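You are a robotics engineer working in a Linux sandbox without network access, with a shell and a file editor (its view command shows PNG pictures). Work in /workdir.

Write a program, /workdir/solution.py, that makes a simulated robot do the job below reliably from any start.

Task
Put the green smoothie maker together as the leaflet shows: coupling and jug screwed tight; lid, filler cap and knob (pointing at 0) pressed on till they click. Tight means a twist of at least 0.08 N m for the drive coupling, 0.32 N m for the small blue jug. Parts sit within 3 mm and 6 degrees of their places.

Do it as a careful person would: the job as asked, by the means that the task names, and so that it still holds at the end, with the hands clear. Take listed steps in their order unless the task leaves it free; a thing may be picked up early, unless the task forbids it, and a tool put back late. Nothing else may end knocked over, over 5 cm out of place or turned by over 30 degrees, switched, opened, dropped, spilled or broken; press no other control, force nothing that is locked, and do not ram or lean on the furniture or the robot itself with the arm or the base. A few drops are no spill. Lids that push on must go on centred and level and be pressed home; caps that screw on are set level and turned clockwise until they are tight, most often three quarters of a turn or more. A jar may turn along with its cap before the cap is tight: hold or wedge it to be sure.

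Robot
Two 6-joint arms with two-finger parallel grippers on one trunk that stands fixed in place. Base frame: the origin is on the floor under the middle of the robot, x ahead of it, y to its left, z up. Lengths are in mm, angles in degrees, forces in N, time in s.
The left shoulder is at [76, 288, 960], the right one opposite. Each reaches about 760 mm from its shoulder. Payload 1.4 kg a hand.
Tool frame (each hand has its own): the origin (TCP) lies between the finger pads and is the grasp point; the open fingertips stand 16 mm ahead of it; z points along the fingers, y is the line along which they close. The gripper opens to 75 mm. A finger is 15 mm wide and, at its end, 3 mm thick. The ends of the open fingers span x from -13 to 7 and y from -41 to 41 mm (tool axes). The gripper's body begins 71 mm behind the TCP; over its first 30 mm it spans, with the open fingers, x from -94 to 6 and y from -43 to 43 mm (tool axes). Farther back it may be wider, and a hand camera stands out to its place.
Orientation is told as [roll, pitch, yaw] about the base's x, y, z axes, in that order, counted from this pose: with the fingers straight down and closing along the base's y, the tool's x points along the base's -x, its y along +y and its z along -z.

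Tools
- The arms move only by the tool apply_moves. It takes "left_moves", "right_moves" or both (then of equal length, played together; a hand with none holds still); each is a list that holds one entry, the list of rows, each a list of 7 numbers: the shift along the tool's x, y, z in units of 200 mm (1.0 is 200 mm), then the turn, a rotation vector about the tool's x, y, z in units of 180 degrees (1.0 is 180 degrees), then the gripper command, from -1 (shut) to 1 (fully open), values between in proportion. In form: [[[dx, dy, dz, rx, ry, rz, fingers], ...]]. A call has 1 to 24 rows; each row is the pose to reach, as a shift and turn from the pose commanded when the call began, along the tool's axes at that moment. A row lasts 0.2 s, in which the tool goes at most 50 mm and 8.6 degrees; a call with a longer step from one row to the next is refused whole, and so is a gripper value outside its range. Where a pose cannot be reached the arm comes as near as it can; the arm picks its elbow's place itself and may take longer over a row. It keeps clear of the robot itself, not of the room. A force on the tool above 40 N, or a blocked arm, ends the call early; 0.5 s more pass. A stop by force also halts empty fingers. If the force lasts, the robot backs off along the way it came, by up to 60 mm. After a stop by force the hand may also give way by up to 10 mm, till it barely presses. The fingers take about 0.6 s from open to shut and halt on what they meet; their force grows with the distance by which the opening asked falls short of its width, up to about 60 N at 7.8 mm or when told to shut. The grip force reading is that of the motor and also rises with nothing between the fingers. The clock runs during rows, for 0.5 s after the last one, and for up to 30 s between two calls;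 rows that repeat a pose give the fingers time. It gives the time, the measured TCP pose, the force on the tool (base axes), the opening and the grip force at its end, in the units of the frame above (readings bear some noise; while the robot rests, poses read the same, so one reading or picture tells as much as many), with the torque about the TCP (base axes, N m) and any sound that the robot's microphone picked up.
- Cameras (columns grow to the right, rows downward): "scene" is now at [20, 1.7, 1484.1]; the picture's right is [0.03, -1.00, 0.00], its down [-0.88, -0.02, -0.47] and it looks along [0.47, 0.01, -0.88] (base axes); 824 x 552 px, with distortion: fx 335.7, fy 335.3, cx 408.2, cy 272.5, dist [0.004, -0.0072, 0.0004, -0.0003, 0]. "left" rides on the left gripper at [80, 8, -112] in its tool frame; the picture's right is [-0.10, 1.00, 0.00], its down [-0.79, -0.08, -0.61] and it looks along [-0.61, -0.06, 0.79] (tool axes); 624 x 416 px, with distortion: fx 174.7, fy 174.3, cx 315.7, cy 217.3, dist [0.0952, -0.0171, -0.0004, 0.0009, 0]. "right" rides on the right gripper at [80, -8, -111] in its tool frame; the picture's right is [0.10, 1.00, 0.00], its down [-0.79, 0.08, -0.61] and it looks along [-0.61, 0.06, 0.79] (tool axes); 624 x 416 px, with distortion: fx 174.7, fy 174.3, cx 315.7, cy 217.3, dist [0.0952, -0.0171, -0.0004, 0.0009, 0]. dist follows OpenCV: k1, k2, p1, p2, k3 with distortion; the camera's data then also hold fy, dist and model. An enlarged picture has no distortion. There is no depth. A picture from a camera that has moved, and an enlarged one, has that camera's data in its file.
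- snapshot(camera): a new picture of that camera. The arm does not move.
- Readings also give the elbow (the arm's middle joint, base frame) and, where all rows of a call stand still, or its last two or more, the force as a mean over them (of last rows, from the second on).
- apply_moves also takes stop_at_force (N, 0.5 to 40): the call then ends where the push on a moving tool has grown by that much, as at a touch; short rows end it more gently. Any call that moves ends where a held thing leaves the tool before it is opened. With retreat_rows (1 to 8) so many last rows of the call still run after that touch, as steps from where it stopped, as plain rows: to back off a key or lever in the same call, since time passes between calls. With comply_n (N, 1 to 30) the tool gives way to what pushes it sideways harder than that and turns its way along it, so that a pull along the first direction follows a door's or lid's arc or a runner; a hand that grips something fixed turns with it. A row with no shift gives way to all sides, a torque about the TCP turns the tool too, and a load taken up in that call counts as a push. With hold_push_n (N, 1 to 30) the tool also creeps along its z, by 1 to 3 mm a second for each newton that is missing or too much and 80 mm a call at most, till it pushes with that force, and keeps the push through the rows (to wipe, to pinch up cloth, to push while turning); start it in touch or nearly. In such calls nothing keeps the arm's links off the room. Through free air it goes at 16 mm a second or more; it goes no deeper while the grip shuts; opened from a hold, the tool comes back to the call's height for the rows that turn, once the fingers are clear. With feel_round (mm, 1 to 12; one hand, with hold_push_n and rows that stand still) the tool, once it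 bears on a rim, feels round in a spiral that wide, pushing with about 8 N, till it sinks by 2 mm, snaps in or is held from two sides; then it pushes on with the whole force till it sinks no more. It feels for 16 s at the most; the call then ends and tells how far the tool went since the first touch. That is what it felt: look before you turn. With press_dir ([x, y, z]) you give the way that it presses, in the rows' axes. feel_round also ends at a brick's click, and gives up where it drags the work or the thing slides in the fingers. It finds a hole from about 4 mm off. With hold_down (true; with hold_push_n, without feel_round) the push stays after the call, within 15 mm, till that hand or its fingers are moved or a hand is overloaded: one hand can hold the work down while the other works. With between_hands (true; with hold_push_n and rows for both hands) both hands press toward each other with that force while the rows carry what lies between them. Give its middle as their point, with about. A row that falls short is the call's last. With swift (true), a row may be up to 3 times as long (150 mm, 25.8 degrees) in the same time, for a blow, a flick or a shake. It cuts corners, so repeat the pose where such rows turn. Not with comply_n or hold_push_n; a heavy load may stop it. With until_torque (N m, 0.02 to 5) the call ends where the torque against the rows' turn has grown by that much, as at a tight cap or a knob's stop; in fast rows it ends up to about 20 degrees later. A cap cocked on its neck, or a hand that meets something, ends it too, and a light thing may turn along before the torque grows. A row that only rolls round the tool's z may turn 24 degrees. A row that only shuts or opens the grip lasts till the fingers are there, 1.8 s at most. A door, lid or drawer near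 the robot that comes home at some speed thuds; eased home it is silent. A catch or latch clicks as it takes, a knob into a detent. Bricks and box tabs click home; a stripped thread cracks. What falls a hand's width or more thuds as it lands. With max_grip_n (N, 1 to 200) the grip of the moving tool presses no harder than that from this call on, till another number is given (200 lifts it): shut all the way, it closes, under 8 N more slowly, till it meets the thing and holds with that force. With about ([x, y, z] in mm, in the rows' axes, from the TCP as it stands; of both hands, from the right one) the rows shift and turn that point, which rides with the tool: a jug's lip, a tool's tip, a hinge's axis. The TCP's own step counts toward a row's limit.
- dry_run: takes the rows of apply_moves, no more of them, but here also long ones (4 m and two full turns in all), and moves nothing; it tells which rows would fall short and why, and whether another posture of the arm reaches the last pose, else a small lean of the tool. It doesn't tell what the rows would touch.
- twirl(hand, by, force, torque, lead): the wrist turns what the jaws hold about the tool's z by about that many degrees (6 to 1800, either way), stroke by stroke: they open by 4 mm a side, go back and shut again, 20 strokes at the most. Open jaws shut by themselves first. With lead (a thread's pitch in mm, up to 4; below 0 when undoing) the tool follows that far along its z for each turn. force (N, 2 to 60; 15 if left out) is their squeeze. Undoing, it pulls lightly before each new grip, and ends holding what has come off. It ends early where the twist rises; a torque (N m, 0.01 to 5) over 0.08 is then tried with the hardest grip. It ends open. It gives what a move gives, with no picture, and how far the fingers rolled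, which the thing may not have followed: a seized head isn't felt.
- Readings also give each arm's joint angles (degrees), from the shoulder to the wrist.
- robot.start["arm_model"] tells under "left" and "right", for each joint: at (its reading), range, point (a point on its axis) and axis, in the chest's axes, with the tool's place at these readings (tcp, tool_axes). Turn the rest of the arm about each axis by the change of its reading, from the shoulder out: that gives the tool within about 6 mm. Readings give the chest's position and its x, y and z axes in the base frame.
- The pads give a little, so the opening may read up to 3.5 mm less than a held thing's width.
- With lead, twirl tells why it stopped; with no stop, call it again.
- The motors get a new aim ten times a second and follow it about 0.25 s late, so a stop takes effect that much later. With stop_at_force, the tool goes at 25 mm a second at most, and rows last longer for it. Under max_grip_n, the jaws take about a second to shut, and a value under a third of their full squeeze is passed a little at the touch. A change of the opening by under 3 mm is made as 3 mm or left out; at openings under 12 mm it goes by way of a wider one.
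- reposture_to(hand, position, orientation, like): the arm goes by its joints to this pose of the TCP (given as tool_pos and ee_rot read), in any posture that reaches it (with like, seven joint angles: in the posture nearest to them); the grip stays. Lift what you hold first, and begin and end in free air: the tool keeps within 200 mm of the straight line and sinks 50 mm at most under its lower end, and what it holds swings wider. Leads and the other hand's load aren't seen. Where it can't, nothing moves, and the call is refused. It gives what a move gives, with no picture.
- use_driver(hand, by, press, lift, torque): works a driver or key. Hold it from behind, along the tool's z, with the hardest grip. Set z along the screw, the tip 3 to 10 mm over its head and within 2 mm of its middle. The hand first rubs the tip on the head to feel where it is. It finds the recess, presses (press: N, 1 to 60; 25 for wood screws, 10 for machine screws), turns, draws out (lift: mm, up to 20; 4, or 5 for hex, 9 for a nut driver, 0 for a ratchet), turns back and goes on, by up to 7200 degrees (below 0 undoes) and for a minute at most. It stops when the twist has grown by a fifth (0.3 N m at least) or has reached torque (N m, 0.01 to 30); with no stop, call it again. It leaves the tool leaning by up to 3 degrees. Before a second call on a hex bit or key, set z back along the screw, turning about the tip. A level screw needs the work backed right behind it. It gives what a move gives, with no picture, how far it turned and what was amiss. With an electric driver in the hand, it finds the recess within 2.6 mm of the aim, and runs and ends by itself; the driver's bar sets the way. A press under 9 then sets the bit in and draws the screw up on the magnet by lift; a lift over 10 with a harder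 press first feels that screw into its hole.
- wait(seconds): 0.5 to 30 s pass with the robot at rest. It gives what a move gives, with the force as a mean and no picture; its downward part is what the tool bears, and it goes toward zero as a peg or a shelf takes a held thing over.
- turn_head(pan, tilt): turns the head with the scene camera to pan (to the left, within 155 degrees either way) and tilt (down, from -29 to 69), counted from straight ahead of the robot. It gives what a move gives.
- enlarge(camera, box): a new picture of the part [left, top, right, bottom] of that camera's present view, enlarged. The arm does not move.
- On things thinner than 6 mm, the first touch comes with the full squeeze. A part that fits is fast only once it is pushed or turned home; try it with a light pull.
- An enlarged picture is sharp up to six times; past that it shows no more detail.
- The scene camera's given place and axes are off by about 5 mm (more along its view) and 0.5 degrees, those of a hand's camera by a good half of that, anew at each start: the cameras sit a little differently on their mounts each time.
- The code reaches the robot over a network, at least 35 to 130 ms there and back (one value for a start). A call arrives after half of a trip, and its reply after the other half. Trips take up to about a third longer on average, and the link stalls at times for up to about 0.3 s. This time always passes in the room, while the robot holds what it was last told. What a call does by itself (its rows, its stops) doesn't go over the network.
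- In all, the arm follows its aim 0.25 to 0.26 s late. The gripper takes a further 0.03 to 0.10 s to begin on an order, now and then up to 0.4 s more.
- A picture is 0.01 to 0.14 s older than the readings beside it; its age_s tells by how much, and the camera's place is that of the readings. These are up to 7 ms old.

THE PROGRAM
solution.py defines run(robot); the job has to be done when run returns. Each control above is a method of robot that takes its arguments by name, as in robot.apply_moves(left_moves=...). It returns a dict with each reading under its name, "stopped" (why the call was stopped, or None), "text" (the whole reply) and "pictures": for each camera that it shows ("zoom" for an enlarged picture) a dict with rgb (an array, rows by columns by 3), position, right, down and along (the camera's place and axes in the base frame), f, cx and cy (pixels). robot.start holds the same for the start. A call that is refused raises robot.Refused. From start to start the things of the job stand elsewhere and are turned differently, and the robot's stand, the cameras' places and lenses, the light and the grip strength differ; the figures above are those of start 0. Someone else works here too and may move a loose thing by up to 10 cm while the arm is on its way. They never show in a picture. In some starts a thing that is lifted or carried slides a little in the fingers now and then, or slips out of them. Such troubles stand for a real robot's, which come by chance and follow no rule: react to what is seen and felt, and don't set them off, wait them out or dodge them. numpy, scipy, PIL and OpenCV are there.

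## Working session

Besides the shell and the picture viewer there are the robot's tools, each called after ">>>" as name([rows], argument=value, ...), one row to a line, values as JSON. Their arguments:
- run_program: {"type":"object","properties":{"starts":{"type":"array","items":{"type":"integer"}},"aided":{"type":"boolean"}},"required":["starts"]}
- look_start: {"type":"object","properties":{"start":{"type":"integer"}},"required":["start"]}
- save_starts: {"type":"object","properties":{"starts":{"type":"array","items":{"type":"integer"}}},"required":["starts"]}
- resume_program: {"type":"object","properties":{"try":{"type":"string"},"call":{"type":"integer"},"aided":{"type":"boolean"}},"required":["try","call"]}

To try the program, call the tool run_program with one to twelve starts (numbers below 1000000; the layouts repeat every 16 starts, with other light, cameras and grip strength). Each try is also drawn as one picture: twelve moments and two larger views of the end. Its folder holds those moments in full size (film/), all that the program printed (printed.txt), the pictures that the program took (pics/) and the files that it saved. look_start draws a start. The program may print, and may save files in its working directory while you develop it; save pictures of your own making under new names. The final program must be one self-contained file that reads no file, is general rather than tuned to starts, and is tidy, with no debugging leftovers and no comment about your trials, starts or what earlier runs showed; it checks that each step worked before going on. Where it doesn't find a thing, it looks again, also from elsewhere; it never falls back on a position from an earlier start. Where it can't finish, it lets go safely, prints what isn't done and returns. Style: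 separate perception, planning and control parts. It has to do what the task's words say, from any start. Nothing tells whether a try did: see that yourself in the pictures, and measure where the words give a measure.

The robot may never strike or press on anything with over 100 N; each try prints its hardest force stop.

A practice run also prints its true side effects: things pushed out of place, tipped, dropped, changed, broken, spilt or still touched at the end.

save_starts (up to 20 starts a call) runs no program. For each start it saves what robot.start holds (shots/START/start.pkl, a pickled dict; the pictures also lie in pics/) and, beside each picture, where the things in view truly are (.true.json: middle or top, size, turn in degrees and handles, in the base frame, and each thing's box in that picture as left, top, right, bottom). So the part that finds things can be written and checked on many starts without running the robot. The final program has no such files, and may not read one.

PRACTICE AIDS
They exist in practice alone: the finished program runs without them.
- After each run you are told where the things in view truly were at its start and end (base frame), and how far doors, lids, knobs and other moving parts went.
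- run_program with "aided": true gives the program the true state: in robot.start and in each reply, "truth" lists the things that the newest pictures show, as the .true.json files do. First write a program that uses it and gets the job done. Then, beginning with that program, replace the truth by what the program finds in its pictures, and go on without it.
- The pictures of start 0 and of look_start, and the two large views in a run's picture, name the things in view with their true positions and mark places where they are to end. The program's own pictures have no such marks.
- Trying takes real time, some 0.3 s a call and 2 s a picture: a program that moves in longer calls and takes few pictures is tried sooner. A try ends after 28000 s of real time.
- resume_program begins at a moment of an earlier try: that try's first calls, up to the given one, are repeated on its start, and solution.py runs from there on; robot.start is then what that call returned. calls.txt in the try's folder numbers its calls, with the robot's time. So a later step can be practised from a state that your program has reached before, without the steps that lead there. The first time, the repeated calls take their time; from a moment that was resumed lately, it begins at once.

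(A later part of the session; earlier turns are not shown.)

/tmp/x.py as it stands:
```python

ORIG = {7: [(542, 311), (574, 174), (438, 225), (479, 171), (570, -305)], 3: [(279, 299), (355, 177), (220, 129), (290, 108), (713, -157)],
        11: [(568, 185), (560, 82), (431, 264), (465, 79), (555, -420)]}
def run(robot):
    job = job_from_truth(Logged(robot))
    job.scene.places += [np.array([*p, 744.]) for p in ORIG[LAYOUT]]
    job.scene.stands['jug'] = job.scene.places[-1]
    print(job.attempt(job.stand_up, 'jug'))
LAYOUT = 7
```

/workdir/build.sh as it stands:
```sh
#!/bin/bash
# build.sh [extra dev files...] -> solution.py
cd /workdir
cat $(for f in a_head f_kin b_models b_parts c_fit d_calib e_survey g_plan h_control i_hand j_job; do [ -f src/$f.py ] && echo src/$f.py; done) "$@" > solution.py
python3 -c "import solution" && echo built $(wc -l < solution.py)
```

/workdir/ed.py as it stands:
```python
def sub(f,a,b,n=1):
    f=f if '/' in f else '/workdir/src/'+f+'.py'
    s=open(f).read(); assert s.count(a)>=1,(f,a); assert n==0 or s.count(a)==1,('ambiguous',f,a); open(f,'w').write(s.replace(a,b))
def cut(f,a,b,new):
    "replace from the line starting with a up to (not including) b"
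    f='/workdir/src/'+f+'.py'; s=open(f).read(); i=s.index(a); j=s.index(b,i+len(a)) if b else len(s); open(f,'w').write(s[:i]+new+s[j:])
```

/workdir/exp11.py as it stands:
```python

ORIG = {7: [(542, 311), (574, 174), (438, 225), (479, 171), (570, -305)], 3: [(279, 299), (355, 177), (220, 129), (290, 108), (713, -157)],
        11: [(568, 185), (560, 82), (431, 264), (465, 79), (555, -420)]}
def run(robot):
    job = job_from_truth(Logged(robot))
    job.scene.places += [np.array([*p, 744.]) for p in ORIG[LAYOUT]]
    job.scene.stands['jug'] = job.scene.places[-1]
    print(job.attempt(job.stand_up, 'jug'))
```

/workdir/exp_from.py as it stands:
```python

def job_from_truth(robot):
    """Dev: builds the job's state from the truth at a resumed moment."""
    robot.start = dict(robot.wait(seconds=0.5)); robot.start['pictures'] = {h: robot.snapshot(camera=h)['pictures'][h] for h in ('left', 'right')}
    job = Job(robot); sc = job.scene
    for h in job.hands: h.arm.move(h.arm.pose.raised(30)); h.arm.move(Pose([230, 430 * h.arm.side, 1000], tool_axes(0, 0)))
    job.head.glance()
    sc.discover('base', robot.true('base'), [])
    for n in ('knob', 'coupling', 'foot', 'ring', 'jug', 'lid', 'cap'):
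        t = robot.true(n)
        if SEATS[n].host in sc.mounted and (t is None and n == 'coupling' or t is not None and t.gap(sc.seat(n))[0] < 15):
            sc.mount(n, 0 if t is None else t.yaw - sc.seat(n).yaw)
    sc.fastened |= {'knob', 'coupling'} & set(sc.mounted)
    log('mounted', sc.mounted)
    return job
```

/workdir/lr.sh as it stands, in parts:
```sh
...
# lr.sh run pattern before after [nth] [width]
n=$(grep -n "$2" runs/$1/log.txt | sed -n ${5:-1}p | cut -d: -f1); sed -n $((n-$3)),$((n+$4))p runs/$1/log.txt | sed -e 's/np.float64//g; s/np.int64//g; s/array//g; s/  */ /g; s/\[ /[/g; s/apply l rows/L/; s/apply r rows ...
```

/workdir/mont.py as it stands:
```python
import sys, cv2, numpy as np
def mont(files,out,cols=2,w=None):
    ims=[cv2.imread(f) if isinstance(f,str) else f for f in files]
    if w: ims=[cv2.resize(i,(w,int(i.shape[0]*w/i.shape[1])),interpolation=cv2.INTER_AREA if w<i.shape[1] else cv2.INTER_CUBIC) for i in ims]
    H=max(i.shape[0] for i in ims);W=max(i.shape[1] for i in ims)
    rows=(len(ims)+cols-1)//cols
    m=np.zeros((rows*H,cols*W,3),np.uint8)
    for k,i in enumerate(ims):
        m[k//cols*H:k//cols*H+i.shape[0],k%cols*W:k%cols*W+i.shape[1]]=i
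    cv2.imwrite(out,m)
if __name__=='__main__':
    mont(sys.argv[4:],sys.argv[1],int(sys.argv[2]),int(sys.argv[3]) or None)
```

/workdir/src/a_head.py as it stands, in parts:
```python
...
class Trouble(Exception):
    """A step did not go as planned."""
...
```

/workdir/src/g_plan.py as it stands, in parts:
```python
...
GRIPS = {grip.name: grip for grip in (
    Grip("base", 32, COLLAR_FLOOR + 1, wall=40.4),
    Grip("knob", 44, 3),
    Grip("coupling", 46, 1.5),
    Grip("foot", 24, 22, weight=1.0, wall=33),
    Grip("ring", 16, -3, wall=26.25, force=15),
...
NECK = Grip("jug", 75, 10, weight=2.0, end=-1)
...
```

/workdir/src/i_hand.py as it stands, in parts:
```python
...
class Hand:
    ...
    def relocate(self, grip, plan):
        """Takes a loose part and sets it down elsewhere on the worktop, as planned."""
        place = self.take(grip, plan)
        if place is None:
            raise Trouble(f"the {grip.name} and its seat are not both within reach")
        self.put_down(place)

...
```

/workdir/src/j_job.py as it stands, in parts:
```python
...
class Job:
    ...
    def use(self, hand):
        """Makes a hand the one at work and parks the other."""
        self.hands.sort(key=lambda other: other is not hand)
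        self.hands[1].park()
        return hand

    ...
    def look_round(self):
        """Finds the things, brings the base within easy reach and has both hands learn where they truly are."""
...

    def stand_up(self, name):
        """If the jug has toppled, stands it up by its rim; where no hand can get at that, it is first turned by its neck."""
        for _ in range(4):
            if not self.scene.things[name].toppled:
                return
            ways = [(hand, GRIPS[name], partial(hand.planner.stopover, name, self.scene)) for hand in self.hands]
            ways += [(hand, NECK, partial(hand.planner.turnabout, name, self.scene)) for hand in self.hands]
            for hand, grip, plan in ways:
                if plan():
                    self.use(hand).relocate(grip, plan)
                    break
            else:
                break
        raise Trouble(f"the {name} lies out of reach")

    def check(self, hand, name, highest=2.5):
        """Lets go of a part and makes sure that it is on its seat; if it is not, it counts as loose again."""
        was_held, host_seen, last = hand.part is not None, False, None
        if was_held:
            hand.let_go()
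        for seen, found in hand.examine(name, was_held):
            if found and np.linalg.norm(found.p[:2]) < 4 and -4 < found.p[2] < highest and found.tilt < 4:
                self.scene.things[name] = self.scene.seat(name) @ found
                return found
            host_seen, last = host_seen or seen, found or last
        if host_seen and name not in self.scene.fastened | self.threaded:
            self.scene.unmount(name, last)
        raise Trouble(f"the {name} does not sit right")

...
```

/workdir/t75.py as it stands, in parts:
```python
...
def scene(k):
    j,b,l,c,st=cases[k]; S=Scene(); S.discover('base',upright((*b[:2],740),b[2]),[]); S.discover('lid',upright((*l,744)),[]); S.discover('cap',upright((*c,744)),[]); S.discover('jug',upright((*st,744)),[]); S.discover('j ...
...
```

>>> resume_program(try="044_start215", call=485, aided=true)

```text
start 215: the program ran to its end; ended at 737 s after 99 calls; force stops 0; side effects: none; picture: runs/045_start215/film.png
truly, at the start (base frame, mm): green motor base middle [528.0, -18.0, 792.0], turned -97.0 degrees; jug foot middle [542.0, 311.0, 760.0], turned 28.0 degrees; sealing ring middle [574.0, 174.0, 754.0], turned -88.0 degrees; speed knob middle [438.0, 225.0, 753.0], turned 137.0 degrees; drive coupling middle [479.0, 171.0, 750.0], turned -88.0 degrees; small blue jug middle [570.0, -326.0, 819.0], turned 91.0 degrees; small black lid middle [477.0, -194.0, 759.0], turned -89.0 degrees; yellow filler cap middle [455.0, -357.0, 758.0], turned -89.0 degrees; baking tray middle [524.0, -271.0, 746.0], turned -89.0 degrees; baking tray middle [533.0, 232.0, 746.0], turned -88.0 degrees
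truly, at the end (base frame, mm): green motor base middle [448.0, -15.0, 792.0], turned -96.0 degrees; jug foot middle [483.0, -18.0, 848.0], turned -96.0 degrees; sealing ring middle [482.0, -19.0, 854.0], turned -109.0 degrees; speed knob middle [390.0, -9.0, 783.0], turned -96.0 degrees; small blue jug middle [549.0, -308.0, 819.0], turned 14.0 degrees; small black lid middle [477.0, -194.0, 759.0], turned -89.0 degrees; yellow filler cap middle [455.0, -357.0, 758.0], turned -89.0 degrees; baking tray middle [523.0, -271.0, 746.0], turned -89.0 degrees; baking tray middle [533.0, 232.0, 746.0], turned -88.0 degrees
jug: the jug is not where it was
True
```

```bash
cd /workdir; grep -v "^cal\|look base\|^find [blc]\|repos" runs/045_start215/log.txt | sed -n '/^plan/,$p' | cut -c1-160 | sed 's/np.int64//g; s/ T\[[^]]*\]//' | head -48; python3 mont.py /tmp/m.png 4 380 $(ls runs/045_start215/dbg/*_jug.jpg | head -12)
```

```text
plan turn 0.4110891328894771 ((90), (80), 0) [ 603.7 -222.1  789.2] yaw -148.7 tilt 89.3 -86.69112057110472
  #41 t630.3 apply  l rows 22 p[ 227.9  431.7 1000.5] F[1.2 0.7 0.5] w74.6/0 
plan turn 0.4110891328894771 ((90), (80), 0) [ 603.7 -222.1  789.2] yaw -148.7 tilt 89.3 -86.69112057110472
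  #42 t637.4 apply  r rows 24 p[ 535.1 -325.2  898.3] F[-1.2 -0.7  0.4] w74.8/0 
  #43 t641.0 apply  r rows 15 p[ 615.9 -151.9  818.4] F[ 0.2  0.1 -0.1] w74.8/0 
look jug [ 629.1 -180.1  793.2] yaw -117.7 tilt 87.3 q 0.75 157 moved [-15.    0.2   4. ] true jug [ 669.  -241.3  700. ] yaw -147.0 tilt 90
plan turn 0.44151515580947465 ((85), (80), 0) [ 643.  -183.2  793.2] yaw -147.7 tilt 87.3 -86.94786155127571
  #45 t645.7 apply  r rows 5 p[ 597.7 -153.2  814.6] F[ 0.7  0.4 -0.7] w74.8/0 
look jug [ 628.2 -180.4  795.8] yaw -117.2 tilt 87.9 q 0.82 142 moved [-0.9 -0.3  2.6] true jug [ 669.  -241.3  700. ] yaw -147.0 tilt 90
  #47 t648.1 apply  r rows 1 p[ 614.7 -159.5  808.5] F[-2.9 -1.2  1. ] w74.8/0 
look jug [ 629.9 -180.1  792.2] yaw -117.7 tilt 85.1 q 0.77 161 moved [ 1.7  0.3 -3.6] true jug [ 669.  -241.3  700. ] yaw -147.0 tilt 90
  #49 t650.3 apply  r rows 3 p[ 624.9 -171.5  808.7] F[-0.8 -0.3 -1. ] w74.8/0 
  #50 t651.1 apply  r rows 1 p[ 623.5 -170.9  804.9] F[-0.1 -0.1  0.1] w74.8/0 
  #51 t651.9 apply  r rows 1 p[ 623.5 -171.2  803.3] F[-0.5 -0.1  0.5] w74.8/0 
  #52 t652.7 apply  r rows 1 p[ 623.6 -170.3  803.7] F[-0.7 -0.4 -0.5] w74.8/0 
reach jug [-0.   0.3  1.1]
  #53 t654.2 apply {'max_grip_n': 200} r rows 1 p[ 624.  -170.7  804. ] F[-0.2  0.5 -0.7] w58.5/55 
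look jug [ 629.2 -179.6  790.2] yaw -117.7 tilt 83.9 q 0.74 186 moved [-0.7  0.4 -2. ] true jug [ 669.  -241.3  700. ] yaw -147.0 tilt 90
  #55 t656.5 apply  r rows 3 p[ 624.3 -172.3  827.8] F[-0.9 -0.6 -2.4] w58.5/55 
held jug [ 629.8 -180.1  816.3] yaw -116.0 tilt 88.0 q 0.68 186 moved [ 0.1 -0.5  2.4] true jug [ 670.  -240.3  714. ] yaw -147.0 tilt 94
  #57 t660.6 apply  r rows 12 p[ 640.8 -169.9  832.6] F[-0.7 -0.7  0.1] w58.5/55 
  #58 t662.2 apply  r rows 5 p[ 644.6 -170.2  826.3] F[-0.2 -0.1  0.7] w58.5/55 
  #59 t663.4 apply  r rows 3 p[ 645. -172.  827.] F[-1.2 -2.2 -0.6] w58.5/54 
  #60 t664.2 apply  r rows 1 p[ 644.9 -170.7  826.7] F[-2.1 -1.9 -1. ] w58.5/54 
  #61 t665.1 apply  r rows 1 p[ 645.  -171.3  827. ] F[-1.4 -0.7 -0.6] w58.5/55 
  #62 t666.1 apply  r rows 1 p[ 644.3 -171.7  826. ] F[-1.4 -1.6 -0.6] w75.0/0 
  #63 t667.4 apply  r rows 3 p[ 643.8 -148.2  828.4] F[-4.  -2.   0.4] w75.0/0 
plan stop jug [ 570. -305.  744.] 2.414379663956935 ((-5), (40), 1) 5
plan stop jug [ 570. -305.  744.] 2.414379663956935 ((-5), (40), 1) 5
  #64 t677.8 apply  r rows 24 p[ 685.1 -223.8  918.6] F[ 1.5 -0.5 -0.3] w40.0/0 
  #65 t683.2 apply  r rows 24 p[ 649.4 -372.2  884.6] F[-2.6  0.8  0.9] w40.0/0 
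  #66 t684.0 apply  r rows 1 p[ 649.4 -372.3  884.7] F[-0.6  0.8  0.9] w40.0/0 
look jug [ 668.1 -170.3  779.5] yaw -150.5 tilt 82.9 q 0.59 582 moved [ 18.7  12.8 -35.5] true jug [ 678.3 -245.4  686. ] yaw -173.0 tilt 83
  #68 t687.3 apply  r rows 3 p[ 649.4 -372.5  884.8] F[ 0.6 -0.1  0.7] w40.0/0 
look jug [ 665. -172.  778.] yaw -152.8 tilt 82.1 q 0.60 569 moved [ 15.7  11.2 -37. ] true jug [ 678.3 -245.4  686. ] yaw -173.0 tilt 83
TROUBLE jug the jug is not where it was
  #70 t694.9 apply  r rows 24 p[ 226.5 -429.9  999.6] F[1.3 0.3 1.4] w40.0/0 
  #71 t695.6 apply  r rows 1 p[ 226.5 -429.8  999.6] F[ 1.3 -0.1  0.1] w40.0/0 
  #74 t698.4 turn_ {'pan': 0, 'tilt': 57} 
find jug [ 635. -237.] [ 683.8 -169.2  778.5] yaw -155.0 tilt 82.3 q 0.85 true jug [ 678.3 -245.4  686. ] yaw -173.0 tilt 83
plan stop jug [ 570. -305.  744.] 2.244882170518631 ((10), (40), 1) -10
plan stop jug [ 570. -305.  744.] 2.244882170518631 ((10), (40), 1) -10
  #81 t713.2 apply  r rows 24 p[ 685.4 -388.5  903.6] F[-3.   2.4  0.3] w40.0/0 
  #82 t715.0 apply  r rows 6 p[ 670.7 -353.4  856.7] F[-2.5  1.3  0.5] w40.0/0 
look jug [ 673.  -167.9  777.6] yaw -150.2 tilt 82.4 q 0.79 412 moved [-10.8   1.3  -0.9] true jug [ 678.3 -245.4  686. ] yaw -173.0 tilt 83
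  #84 t717.9 apply  r rows 1 p[ 670.1 -328.5  845. ] F[ 1.9 -0.6 -1.2] w40.0/0 
look jug [ 674.1 -168.4  779.1] yaw -150.0 tilt 82.4 q 0.72 520 moved [ 1.1 -0.5  1.5] true jug [ 678.3 -245.4  686. ] yaw -173.0 tilt 83
  #86 t720.1 apply  r rows 4 p[ 670.  -303.3  849.2] F[ 1.7 -0.9 -1.4] w40.0/0 
```

View /tmp/m.png

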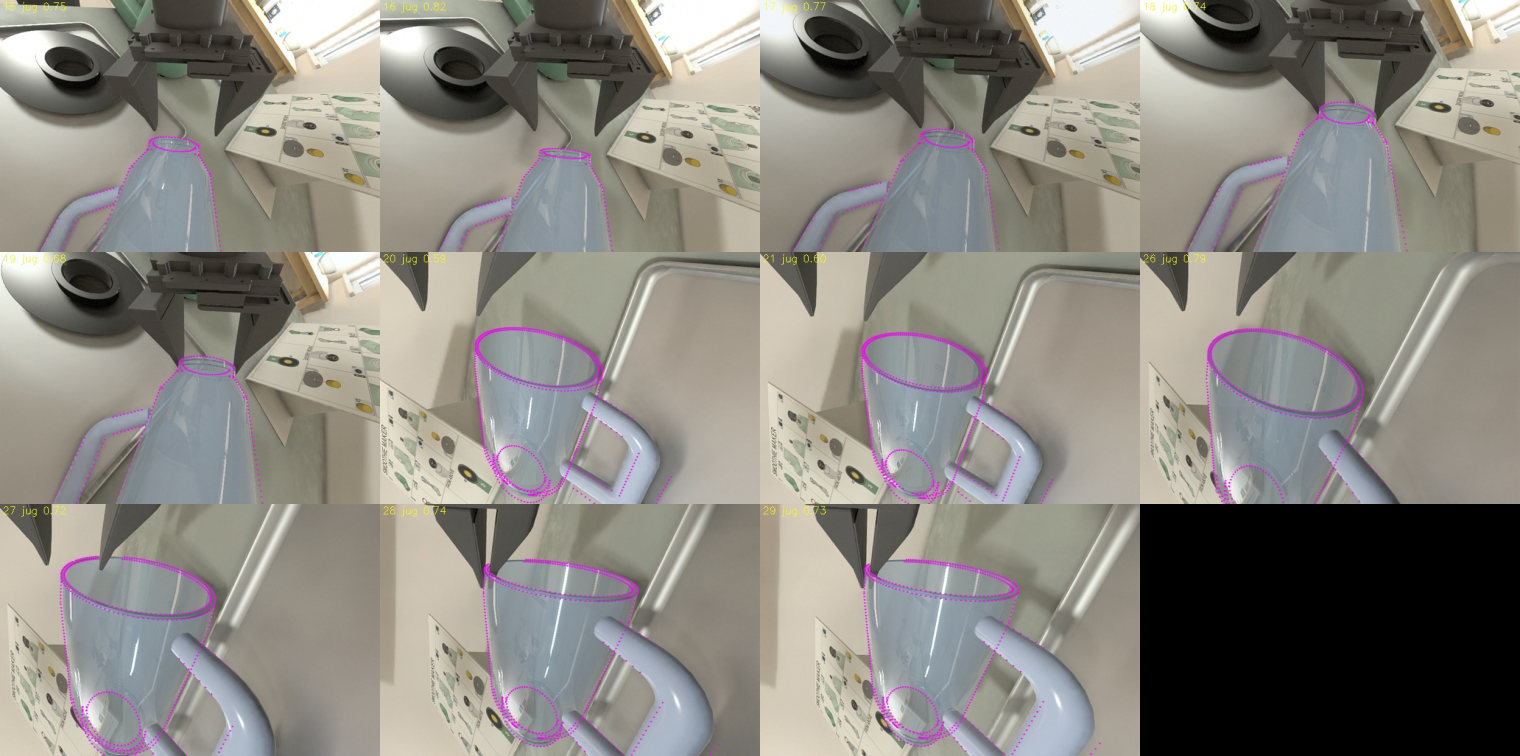

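```bash
cd /workdir; python3 - <<'E'
from ed import *
cut('j_job','    def stand_up(','    def check(','''    def stand_up(self, name):
        """If the jug has toppled, stands it up by its rim; where no hand can get at that, it is first turned by its neck."""
        for _ in range(4):
            if not self.scene.things[name].toppled:
                return
            ways = [(hand, GRIPS[name], partial(hand.planner.stopover, name, self.scene)) for hand in self.hands]
            ways += [(hand, NECK, partial(hand.planner.turnabout, name, self.scene)) for hand in self.hands]
            hand, grip, plan = next((way for way in ways if way[2]()), ways[0])
            self.use(hand).relocate(grip, plan)
            self.look_round()
        raise Trouble(f"the {name} can't be stood up")

''')
E
(cat exp11.py; echo "LAYOUT = 3") > /tmp/x.py; ./build.sh harness.py exp_from.py /tmp/x.py
```

```text
built 2436
```

>>> resume_program(try="036_start179", call=642, aided=true)

```text
start 179: the program ran to its end; ended at 975 s after 198 calls; force stops 0; side effects: none; picture: runs/046_start179/film.png
truly, at the start (base frame, mm): green motor base middle [411.0, -28.0, 792.0], turned 132.0 degrees; jug foot middle [279.0, 299.0, 760.0], turned 128.0 degrees; sealing ring middle [355.0, 177.0, 754.0], turned -43.0 degrees; speed knob middle [220.0, 129.0, 753.0], turned -93.0 degrees; drive coupling middle [290.0, 108.0, 750.0], turned -43.0 degrees; small blue jug middle [730.0, -171.0, 819.0], turned 140.0 degrees; small black lid middle [569.0, -155.0, 759.0], turned -40.0 degrees; yellow filler cap middle [679.0, -278.0, 758.0], turned -40.0 degrees; baking tray middle [284.0, 190.0, 746.0], turned -43.0 degrees; leaflet middle [562.0, 325.0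, 873.0], turned -47.0 degrees
truly, at the end (base frame, mm): green motor base middle [411.0, -28.0, 792.0], turned 132.0 degrees; jug foot middle [383.0, -50.0, 848.0], turned 133.0 degrees; sealing ring middle [383.0, -50.0, 854.0], turned -125.0 degrees; speed knob middle [454.0, 11.0, 783.0], turned 133.0 degrees; small blue jug middle [755.0, -80.0, 787.0], turned 145.0 degrees; small black lid middle [565.0, -156.0, 759.0], turned -41.0 degrees; yellow filler cap middle [679.0, -278.0, 758.0], turned -40.0 degrees; baking tray middle [284.0, 190.0, 746.0], turned -43.0 degrees; leaflet middle [562.0, 325.0, 873.0], turned -47.0 degrees
jug: the jug is not where it was
jug: the jug is not where it was
jug: the jug is not where it was
jug: the jug is not where it was
jug: the jug is not where it was
jug: the jug is not where it was
jug: the jug has slipped
jug: the jug is not where it was
False
```

```bash
cd /workdir; grep -v "^cal\|look base\|^find [blc]\|repos\|^  #" runs/046_start179/log.txt | sed -n '/^plan/,$p' | cut -c1-130 | sed 's/np.int64//g; s/ T\[[^]]*\]//' | head -42; python3 mont.py /tmp/m.png 4 380 $(ls runs/046_start179/dbg/*_jug.jpg | head -12)
```

```text
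plan turn 0.3288526832272147 ((75), (-40), 0) [488.2 105.3 793.3] yaw -176.2 tilt 91.7 118.84464365094215
plan turn 0.3288526832272147 ((75), (-40), 0) [488.2 105.3 793.3] yaw -176.2 tilt 91.7 118.84464365094215
look jug [ 704.3 -134.4  805.1] yaw 1.6 tilt 93.7 q 0.61 736 moved [-8.8  6.9 11.8] true jug [737.2 -70.  694. ] yaw -34.0 tilt 93
look jug [ 708.4 -120.8  803. ] yaw 0.6 tilt 98.3 q 0.57 682 moved [-4.7 20.5  9.7] true jug [737.2 -70.  694. ] yaw -34.0 tilt 93
TROUBLE jug the jug is not where it was
find jug [719. -63.] [ 712.9 -141.3  793.4] yaw -6.3 tilt 91.6 q 0.69 true jug [737.2 -70.  694. ] yaw -34.0 tilt 93
plan turn 0.8324196438906413 ((80), (-40), 0) [527.2  66.3 793.4] yaw 53.7 tilt 91.6 118.84364054574176
plan turn 0.8324196438906413 ((80), (-40), 0) [527.2  66.3 793.4] yaw 53.7 tilt 91.6 118.84364054574176
look jug [ 705.2 -134.2  804.1] yaw 1.5 tilt 93.5 q 0.61 674 moved [-7.7  7.2 10.7] true jug [737.2 -70.  694. ] yaw -34.0 tilt 93
look jug [ 710.1 -121.2  804.3] yaw 2.0 tilt 98.0 q 0.57 682 moved [-2.8 20.2 10.9] true jug [737.2 -70.  694. ] yaw -34.0 tilt 93
TROUBLE jug the jug is not where it was
find jug [719. -63.] [ 711.  -141.4  795.1] yaw 3.1 tilt 91.6 q 0.69 true jug [737.2 -70.  694. ] yaw -34.0 tilt 93
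find jug [701. -72.] [ 705.  -136.4  799.3] yaw 123.0 tilt 91.9 q 0.69 true jug [737.2 -70.  694. ] yaw -34.0 tilt 93
plan turn 0.7686940946121147 ((75), (-40), 0) [487.2 104.8 799.3] yaw -177.0 tilt 91.9 118.0357647631313
plan turn 0.7686940946121147 ((75), (-40), 0) [487.2 104.8 799.3] yaw -177.0 tilt 91.9 118.0357647631313
look jug [ 703.5 -134.1  804.1] yaw 0.5 tilt 94.3 q 0.62 735 moved [-1.4  2.3  4.7] true jug [737.2 -70.  694. ] yaw -34.0 tilt 93
plan turn 1.0700452306396215 ((85), (-30), 0) [525.7  65.8 804.1] yaw 60.5 tilt 94.3 117.65762939226832
look jug [ 704.6 -133.1  804.7] yaw 1.9 tilt 93.0 q 0.62 682 moved [1.1 1.  0.6] true jug [737.2 -70.  694. ] yaw -34.0 tilt 93
look jug [ 704.5 -133.1  804.7] yaw 1.9 tilt 93.1 q 0.62 682 moved [1.  1.  0.6] true jug [737.2 -70.  694. ] yaw -34.0 tilt 93
TROUBLE jug the jug is not where it was
find jug [719. -63.] [ 713.3 -141.3  793.1] yaw 123.8 tilt 91.7 q 0.68 true jug [737.2 -70.  694. ] yaw -34.0 tilt 93
plan turn 0.32617854809317526 ((75), (-40), 0) [488.1 105.3 793.1] yaw -176.2 tilt 91.7 118.80122390735339
plan turn 0.32617854809317526 ((75), (-40), 0) [488.1 105.3 793.1] yaw -176.2 tilt 91.7 118.80122390735339
look jug [ 704.4 -134.3  803.4] yaw 3.0 tilt 93.8 q 0.61 737 moved [-9.   7.  10.3] true jug [737.2 -70.  694. ] yaw -34.0 tilt 93
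look jug [ 699.  -139.8  801.9] yaw 1.3 tilt 92.1 q 0.55 732 moved [-14.3   1.5   8.9] true jug [737.2 -70.  694. ] yaw -34.0 tilt
TROUBLE jug the jug is not where it was
find jug [719. -63.] [ 711.8 -141.3  794.4] yaw -6.3 tilt 91.6 q 0.68 true jug [737.2 -70.  694. ] yaw -34.0 tilt 93
plan turn 0.9026844791804344 ((80), (-40), 0) [527.2  66.3 794.4] yaw 53.7 tilt 91.6 118.8423743852615
plan turn 0.9026844791804344 ((80), (-40), 0) [527.2  66.3 794.4] yaw 53.7 tilt 91.6 118.8423743852615
look jug [ 704.  -134.4  803.9] yaw 1.6 tilt 93.7 q 0.65 739 moved [-7.8  7.   9.5] true jug [737.2 -70.  694. ] yaw -34.0 tilt 93
plan turn 0.9645035354531152 ((85), (-30), 0) [526.8  66.3 803.9] yaw 61.6 tilt 93.7 118.54754370511998
look jug [ 709.5 -122.3  806.1] yaw 3.4 tilt 93.4 q 0.60 682 moved [ 5.5 12.1  2.2] true jug [737.2 -70.  694. ] yaw -34.0 tilt 93
look jug [ 708.  -126.2  805.7] yaw 3.2 tilt 93.6 q 0.61 682 moved [4.1 8.2 1.8] true jug [737.2 -70.  694. ] yaw -34.0 tilt 93
TROUBLE jug the jug is not where it was
find jug [719. -63.] [ 711.1 -141.4  794.9] yaw 3.0 tilt 91.6 q 0.69 true jug [737.2 -70.  694. ] yaw -34.0 tilt 93
find jug [701. -72.] [ 707.7 -136.4  797.8] yaw 3.1 tilt 91.4 q 0.72 true jug [737.2 -70.  694. ] yaw -34.0 tilt 93
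plan turn 0.9523187914816811 ((80), (-40), 0) [527.1  66.3 797.8] yaw 63.1 tilt 91.4 118.8073113844358
plan turn 0.9523187914816811 ((80), (-40), 0) [527.1  66.3 797.8] yaw 63.1 tilt 91.4 118.8073113844358
look jug [ 703.8 -133.9  803.8] yaw 1.4 tilt 92.8 q 0.65 734 moved [-3.9  2.5  6. ] true jug [737.2 -70.  694. ] yaw -34.0 tilt 93
look jug [ 703.4 -133.8  803.6] yaw 1.0 tilt 93.0 q 0.61 677 moved [-0.4  0.1 -0.1] true jug [737.2 -70.  694. ] yaw -34.0 tilt 93
look jug [ 703.2 -134.1  803.4] yaw 1.1 tilt 92.9 q 0.59 675 moved [-0.6 -0.2 -0.3] true jug [737.2 -70.  694. ] yaw -34.0 tilt 93
TROUBLE jug the jug is not where it was
```

View /tmp/m.png

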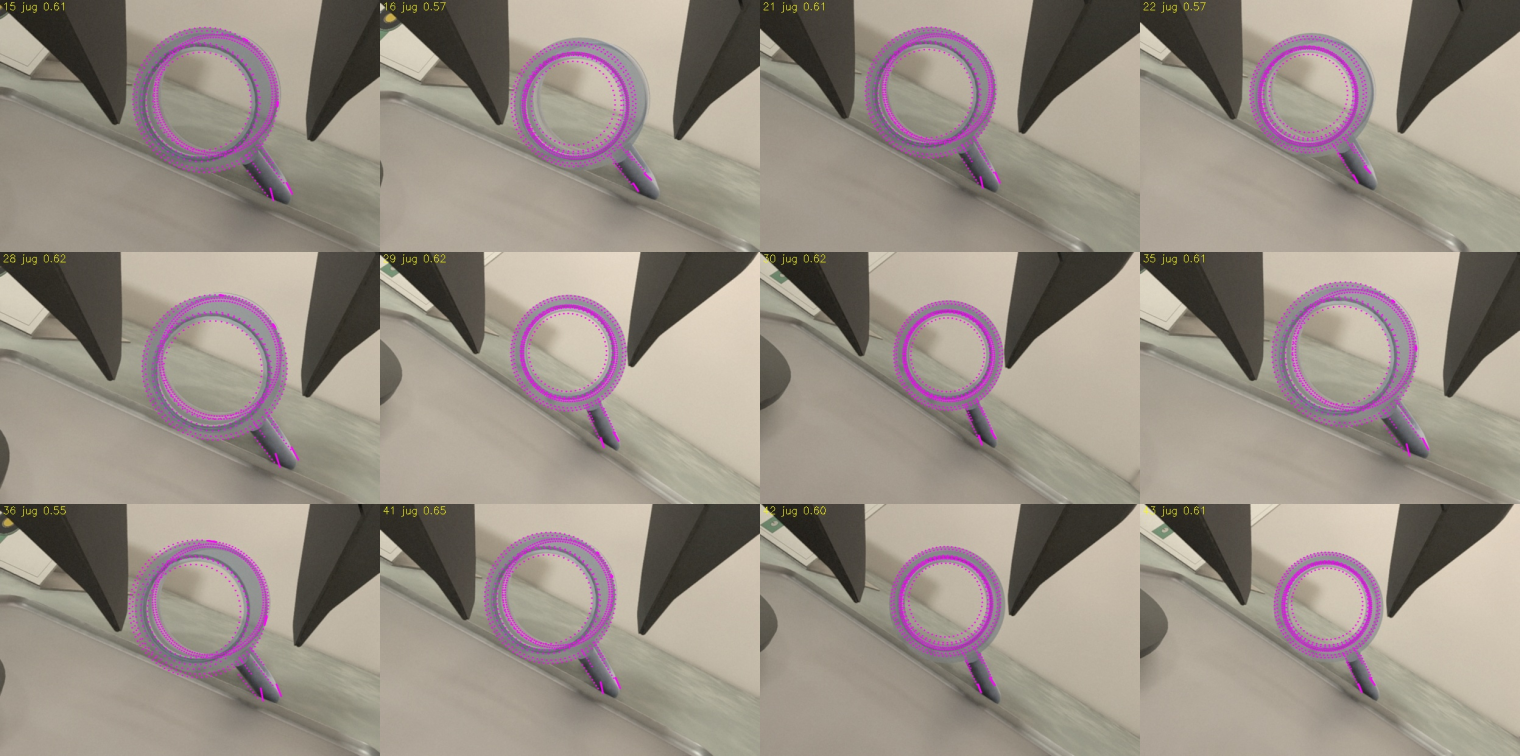

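```bash
cd /workdir && ls && wc -l src/* && cat build.sh && cat dev_run.py && cat harness.py
```

```text
__pycache__
base1.pkl
baseviews.pkl
build.sh
bundle.py
cal12.pkl
cal12b.pkl
dev.py
dev_run.py
devvis.py
dv.py
e1.py
e2.py
e3.py
e4.py
e5.py
e6.py
e7.py
e8.py
ed.py
exp1.py
exp10.py
exp11.py
exp2.py
exp3.py
exp4.py
exp5.py
exp6.py
exp7.py
exp8.py
exp9.py
exp_from.py
exp_knob.py
exp_left.py
exp_pull.py
fails.py
glyphs.pkl
harness.py
ik.py
ims_base.pkl
ims_foot.pkl
ims_knob.pkl
kin.py
lg.sh
lr.sh
lv.sh
mont.py
pics
res1.pkl
runs
shapes0.py
shapes1.py
shots
solution.py
src
src_v1
src_v2
src_v3
src_v4
src_v5
src_v6
src_v7
src_v8
src_v9
start0
t1.py
t10.py
t11.py
t12.py
t13.py
t14.py
t15.py
t16.py
t17.py
t18.py
t19.py
t2.py
t20.py
t21.py
t22.py
t23.py
t24.py
t25.py
t26.py
t27.py
t28.py
t29.py
t3.py
t30.py
t31.py
t32.py
t33.py
t34.py
t35.py
t36.py
t37.py
t38.py
t39.py
t4.py
t40.py
t41.py
t42.py
t43.py
t44.py
t45.py
t46.py
t47.py
t48.py
t49.py
t5.py
t50.py
t51.py
t52.py
t53.py
t54.py
t55.py
t56.py
t57.py
t58.py
t59.py
t6.py
t60.py
t61.py
t62.py
t63.py
t64.py
t65.py
t66.py
t67.py
t68.py
t69.py
t7.py
t70.py
t71.py
t72.py
t73.py
t74.py
t75.py
t76.py
t77.py
t78.py
t8.py
t9.py
vis0.py
which.py
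   120 src/a_head.py
   148 src/b_models.py
    85 src/b_parts.py
   221 src/c_fit.py
   261 src/d_calib.py
   171 src/e_survey.py
    70 src/f_kin.py
   407 src/g_plan.py
   234 src/h_control.py
   417 src/i_hand.py
   215 src/j_job.py
  2349 total
#!/bin/bash
# build.sh [extra dev files...] -> solution.py
cd /workdir
cat $(for f in a_head f_kin b_models b_parts c_fit d_calib e_survey g_plan h_control i_hand j_job; do [ -f src/$f.py ] && echo src/$f.py; done) "$@" > solution.py
python3 -c "import solution" && echo built $(wc -l < solution.py)

def run(robot):
    Job(Logged(robot)).run()


# ---- development harness ----
import pickle, time, os, sys, traceback
np.set_printoptions(precision=1, suppress=True, linewidth=200)
KEY = dict(knob='knob', coupling='coupling', ring='ring', foot='foot', base='base', cap='cap', lid='lid', jug='blue')
def true_pose(tr, n):
    t = [t for t in tr if KEY[n] in t['name']]
    if not t: return None
    t = t[0]; p = np.array(t['centre']); p[2] = t['foot_top_z'][0]
    if n == 'base': return upright(p, t['yaw'] - 90) @ Pose([-35.5, 0, 0])
    if n == 'jug': return upright(p, t['yaw'] + 180) @ Pose([-21.5, 0, 0])
    if n == 'knob': return upright(p, t['yaw'] + 180)
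    return upright(p, t['yaw'])
LOG = [None]
def log(*a):
    if LOG[0] is None: LOG[0] = open('log.txt', 'w')
    print(*a, file=LOG[0], flush=True)
def fp(P):
    return 'None' if P is None else '%s yaw %.1f tilt %.1f' % (P.p, P.yaw, P.tilt)
SKIP = ('time', 'left_', 'right_', 'chest', 'head', 'left j', 'right j', 'truth', 'stops so far')
class Logged:
    def __init__(s, robot, n=0):
        s.r = robot; s.start = robot.start; s.Refused = robot.Refused; s.n = n; s.truth = {}; s.note(robot.start); s.t = robot.start['time']
    def note(s, r):
        for t in r.get('truth') or []:
            s.truth[t['name']] = t
    def true(s, n): return true_pose(list(s.truth.values()), n)
    def tinfo(s, n):
        t = [t for t in s.truth.values() if KEY[n] in t['name']]
        return '%s %s tilt %s' % (n, fp(s.true(n))[:-9], t[0]['tilt']) if t else n + ' ?'
    def __getattr__(s, name):
        f = getattr(s.r, name)
        def call(**kw):
            s.n += 1
            r = f(**kw); s.note(r); s.t = r.get('time', s.t)
            if name in ('enlarge', 'snapshot', 'dry_run'): return r
            hands = [h for h in ('left', 'right') if h + '_moves' in kw or kw.get('hand') == h]
            o = {k: (np.round(v, 2).tolist() if isinstance(v, list) else v) for k, v in kw.items() if not k.endswith('_moves')}
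            extra = [l for l in r['text'].split('\n') if l.strip() and not l.startswith(SKIP)]
            log('  #%d t%.1f %s %s' % (s.n, s.t, name[:5], o or ''), *['%s rows %d p%s F%s T%s w%.1f/%.0f' % (h[0], len(kw.get(h + '_moves', [[]])[0]), np.array(r[h + '_tool_pos']), np.array(r[h + '_wrist_force']), r[h + '_torque'], r[h + '_grip_width'], r[h + '_gripper_force']) for h in hands], ' | '.join(extra)[:260])
            return r
        return call
NPIC = [0]
def show(view, items, tag, others=(), flip=True):
    im = ((view.rgb[..., ::-1] / 255.) ** .7 * 255).astype(np.uint8).copy()
    for sh, pose in items:
        p, t = visible_edges(view, sh, pose, others)
        for u in view.project(pose @ p):
            if abs(u).max() < 5000: cv2.circle(im, tuple(np.round(u * 16).astype(int)), 12, (255, 0, 255), -1, cv2.LINE_AA, 4)
    if flip: im = cv2.rotate(im, cv2.ROTATE_180)
    NPIC[0] += 1; cv2.putText(im, '%d %s' % (NPIC[0], tag), (4, 16), 0, .55, (0, 255, 255), 1)
    os.makedirs('dbg', exist_ok=True)
    nm = lambda sh: next((k for k in SHAPES if SHAPES[k] is sh), getattr(sh, 'half', 0) * 2)
    pickle.dump(dict(f=view.f, c=view.centre, png=cv2.imencode('.png', view.rgb)[1], cam=(view.pose.p, view.pose.R), items=[(nm(a), b.p, b.R) for a, b in items], others=[(nm(a), b.p, b.R) for a, b in others]), open('dbg/%03d_%s.pkl' % (NPIC[0], tag.split()[0]), 'wb'))
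    cv2.imwrite('dbg/%03d_%s.jpg' % (NPIC[0], tag.split()[0]), im)

def report(H, seat, tag):
    name = H.part; P = H.part_pose; p = Pose(P.p - seat.p, P.R @ seat.R.T); sp = SEATS[name]; rb = H.arm.robot
    t, h = rb.true(name), rb.true(sp.host)
    log(tag, name, 'est', fp(p), '| true', None if t is None or h is None else t.p - (h @ sp.pose).p, rb.tinfo(name)[-18:])
```

```bash
cd /workdir && cat src/j_job.py
```

```text
# =============================================================================
# The job
# =============================================================================


class Job:
    """The leaflet's steps in their order; each is checked, and tried again after a fresh look if it fails."""

    ATTEMPTS = 8

    def __init__(self, robot):
        self.scene, self.head = Scene(), Head(robot)
        self.hands = [Hand(robot, name, self.scene) for name in ("left", "right")]
        self.mishaps = (Trouble, robot.Refused)
        self.up_to_date = False
        self.threaded = set()

    def run(self):
        steps = {"knob": self.fit_knob, "coupling": self.screw_on, "foot": self.set_in, "ring": self.fit_ring,
                 "jug": self.screw_on, "lid": self.press_on, "cap": self.press_on}
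        to_do = list(steps)
        for name, step in steps.items():
            if self.attempt(step, name):
                to_do.remove(name)
                log('DONE', name)  # dev
            elif name not in self.scene.fastened:
                break
        self.free_hands()
        print("Not done: " + ", ".join(to_do) if to_do else "The smoothie maker is put together.")

    def attempt(self, step, name):
        """Carries out a step, clearing up and looking round after each mishap; tells whether it worked."""
        for count in range(1, self.ATTEMPTS + 1):
            try:
                if not self.up_to_date:
                    self.look_round()
                if name not in self.scene.things or count % 3 == 0 and self.scene.on_worktop(name):
                    self.search(name)
                step(name)
                return True
            except self.mishaps as trouble:
                print(f"{name}: {trouble}")
                log('TROUBLE', name, trouble)  # dev
                self.free_hands()
                self.up_to_date = False
        return False

    def free_hands(self):
        for hand in self.hands:
            for action in (hand.put_back, hand.put_back, hand.release, hand.release, hand.park, hand.park, hand.arm.anchor):
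                try:
                    action()
                except self.mishaps as trouble:
                    print(f"{hand.arm.name} hand: {trouble}")
                    log('TROUBLE free', trouble)  # dev

    def use(self, hand):
        """Makes a hand the one at work and parks the other."""
        self.hands.sort(key=lambda other: other is not hand)
        self.hands[1].park()
        return hand

    def hand_for(self, name):
        """The hand at work, unless the other one is clearly nearer to a thing."""
        distances = [np.linalg.norm(hand.arm.linkage.root - self.scene.things[name].p) for hand in self.hands]
        return self.use(self.hands[int(distances[1] < distances[0] - 50 and self.hands[0].part is None)])

    def look_round(self):
        """Finds the things, brings the base within easy reach and has both hands learn where they truly are."""
        for hand in self.hands:
            hand.park()
        seen = survey(self.head, self.scene)
        if "base" not in self.scene.things:
            self.search("base")
        place = handier_place(self.scene) if "base" in seen and "jug" not in self.scene.mounted else None
        if place:
            hand = self.hand_for("base")
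            if not hand.calibrated:
                hand.calibrate()
            hand.pull(place)
            hand.calibrate(Hand.VANTAGES[2:4])
        for hand in self.hands[::-1]:
            if not hand.calibrated:
                self.use(hand).calibrate()
        self.up_to_date = True

    def search(self, name):
        """Looks for a thing with the hands' cameras: on the side where it was last, on the other, and on its seat."""
        last = self.scene.stands.get(name)
        hands = sorted(self.hands, key=lambda hand: -hand.arm.side * (1 if last is None else last[1]))
        if any(self.use(hand).search(name) for hand in hands) or name in self.scene.things:
            return
        if last is None:
            raise Trouble(f"the {name} can't be found")
        self.scene.mount(name)
        self.check(self.hand_for(name), name, highest=8)

    # ---- the steps ----

    def bring(self, name):
        """Takes a part to its seat, unless it is there already, and gives the hand that is to go on with it.

        A part that can't go straight there is first set down on the way.
        """
        for _ in range(3):
            if name == "jug":
                self.stand_up(name)
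            hand = self.hand_for(name)
            if name in self.scene.mounted:
                return hand
            turn = hand.take(GRIPS[name], partial(hand.planner.transfer, name, self.scene))
            if turn is not None:
                hand.set_in(turn)
                return hand
            self.look_round()
            hand = self.hand_for(name)
            hand.relocate(GRIPS[name], partial(hand.planner.stopover, name, self.scene))
        raise Trouble(f"the {name} can't be brought to its seat")

    def stand_up(self, name):
        """If the jug has toppled, stands it up by its rim; where no hand can get at that, it is first turned by its neck."""
        for _ in range(4):
            if not self.scene.things[name].toppled:
                return
            ways = [(hand, GRIPS[name], partial(hand.planner.stopover, name, self.scene)) for hand in self.hands]
            ways += [(hand, NECK, partial(hand.planner.turnabout, name, self.scene)) for hand in self.hands]
            hand, grip, plan = next((way for way in ways if way[2]()), ways[0])
            self.use(hand).relocate(grip, plan)
            self.look_round()
        raise Trouble(f"the {name} can't be stood up")

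    def check(self, hand, name, highest=2.5):
        """Lets go of a part and makes sure that it is on its seat; if it is not, it counts as loose again."""
        was_held, host_seen, last = hand.part is not None, False, None
        if was_held:
            hand.let_go()
        for seen, found in hand.examine(name, was_held):
            if found and np.linalg.norm(found.p[:2]) < 4 and -4 < found.p[2] < highest and found.tilt < 4:
                self.scene.things[name] = self.scene.seat(name) @ found
                return found
            host_seen, last = host_seen or seen, found or last
        if host_seen and name not in self.scene.fastened | self.threaded:
            self.scene.unmount(name, last)
        raise Trouble(f"the {name} does not sit right")

    def set_in(self, name):
        self.check(self.bring(name), name)

    def fit_ring(self, name):
        ring = self.scene.things[name]
        if name not in self.scene.mounted and ring.gap(self.scene.seat(name))[0] < 25:
            if ring.tilt > 4:
                self.hand_for(name).tuck_in(name)
            self.scene.mount(name)
        self.set_in(name)

    def fit_knob(self, name):
        hand = self.bring(name)
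        for _ in range(6):
            fast = name in self.scene.fastened
            if fast or hand.part is None:
                askew = self.check(hand, name, highest=2.5 if fast else 8).yaw
                if fast and abs(askew) < 4.5:
                    return
                hand.take_hold(name, -askew)
            hand.check_hold()
            askew = hand.gauge(SEATS[name].pose, keyed=True)[3]
            if abs(askew) < 1.5 and not fast:
                self.press_home(hand, name)
            elif abs(askew + hand.twist(-askew)) > 1:
                hand.let_go()
        if hand.part is None and name not in self.scene.fastened:
            self.scene.mounted.remove(name)
        raise Trouble("the knob does not point at 0")

    def press_home(self, hand, name):
        """Presses a part until it clicks; one that three firm presses leave at its full depth has clicked unheard."""
        for _ in range(3):
            hand.take_hold(name, 0)
            hand.press()
            if name in self.scene.fastened:
                return
            height = self.check(hand, name, highest=8).p[2]
        if height > 1.5:
            raise Trouble(f"the {name} does not click")
        self.scene.fastened.add(name)

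    def press_on(self, name):
        hand = self.bring(name)
        if name not in self.scene.fastened:
            self.press_home(hand, name)
        self.check(hand, name)

    def screw_on(self, name):
        """Turns a part until it stops. It is tight if it stops again at once in a new grip, since fingers may also jam."""
        hand, stop = self.bring(name), np.inf
        if name not in self.threaded:
            self.check(hand, name, highest=8)
        for _ in range(20):
            if name in self.scene.fastened:
                return self.check(hand, name, highest=4)
            if hand.part:
                hand.let_go()
            hand.take_hold(name, -120)
            self.threaded.add(name)
            before, stop = stop, hand.screw()
            if np.isfinite(before) and stop < 23:
                self.scene.fastened.add(name)
        raise Trouble(f"the {name} does not get tight")


def run(robot):
    Job(robot).run()
```

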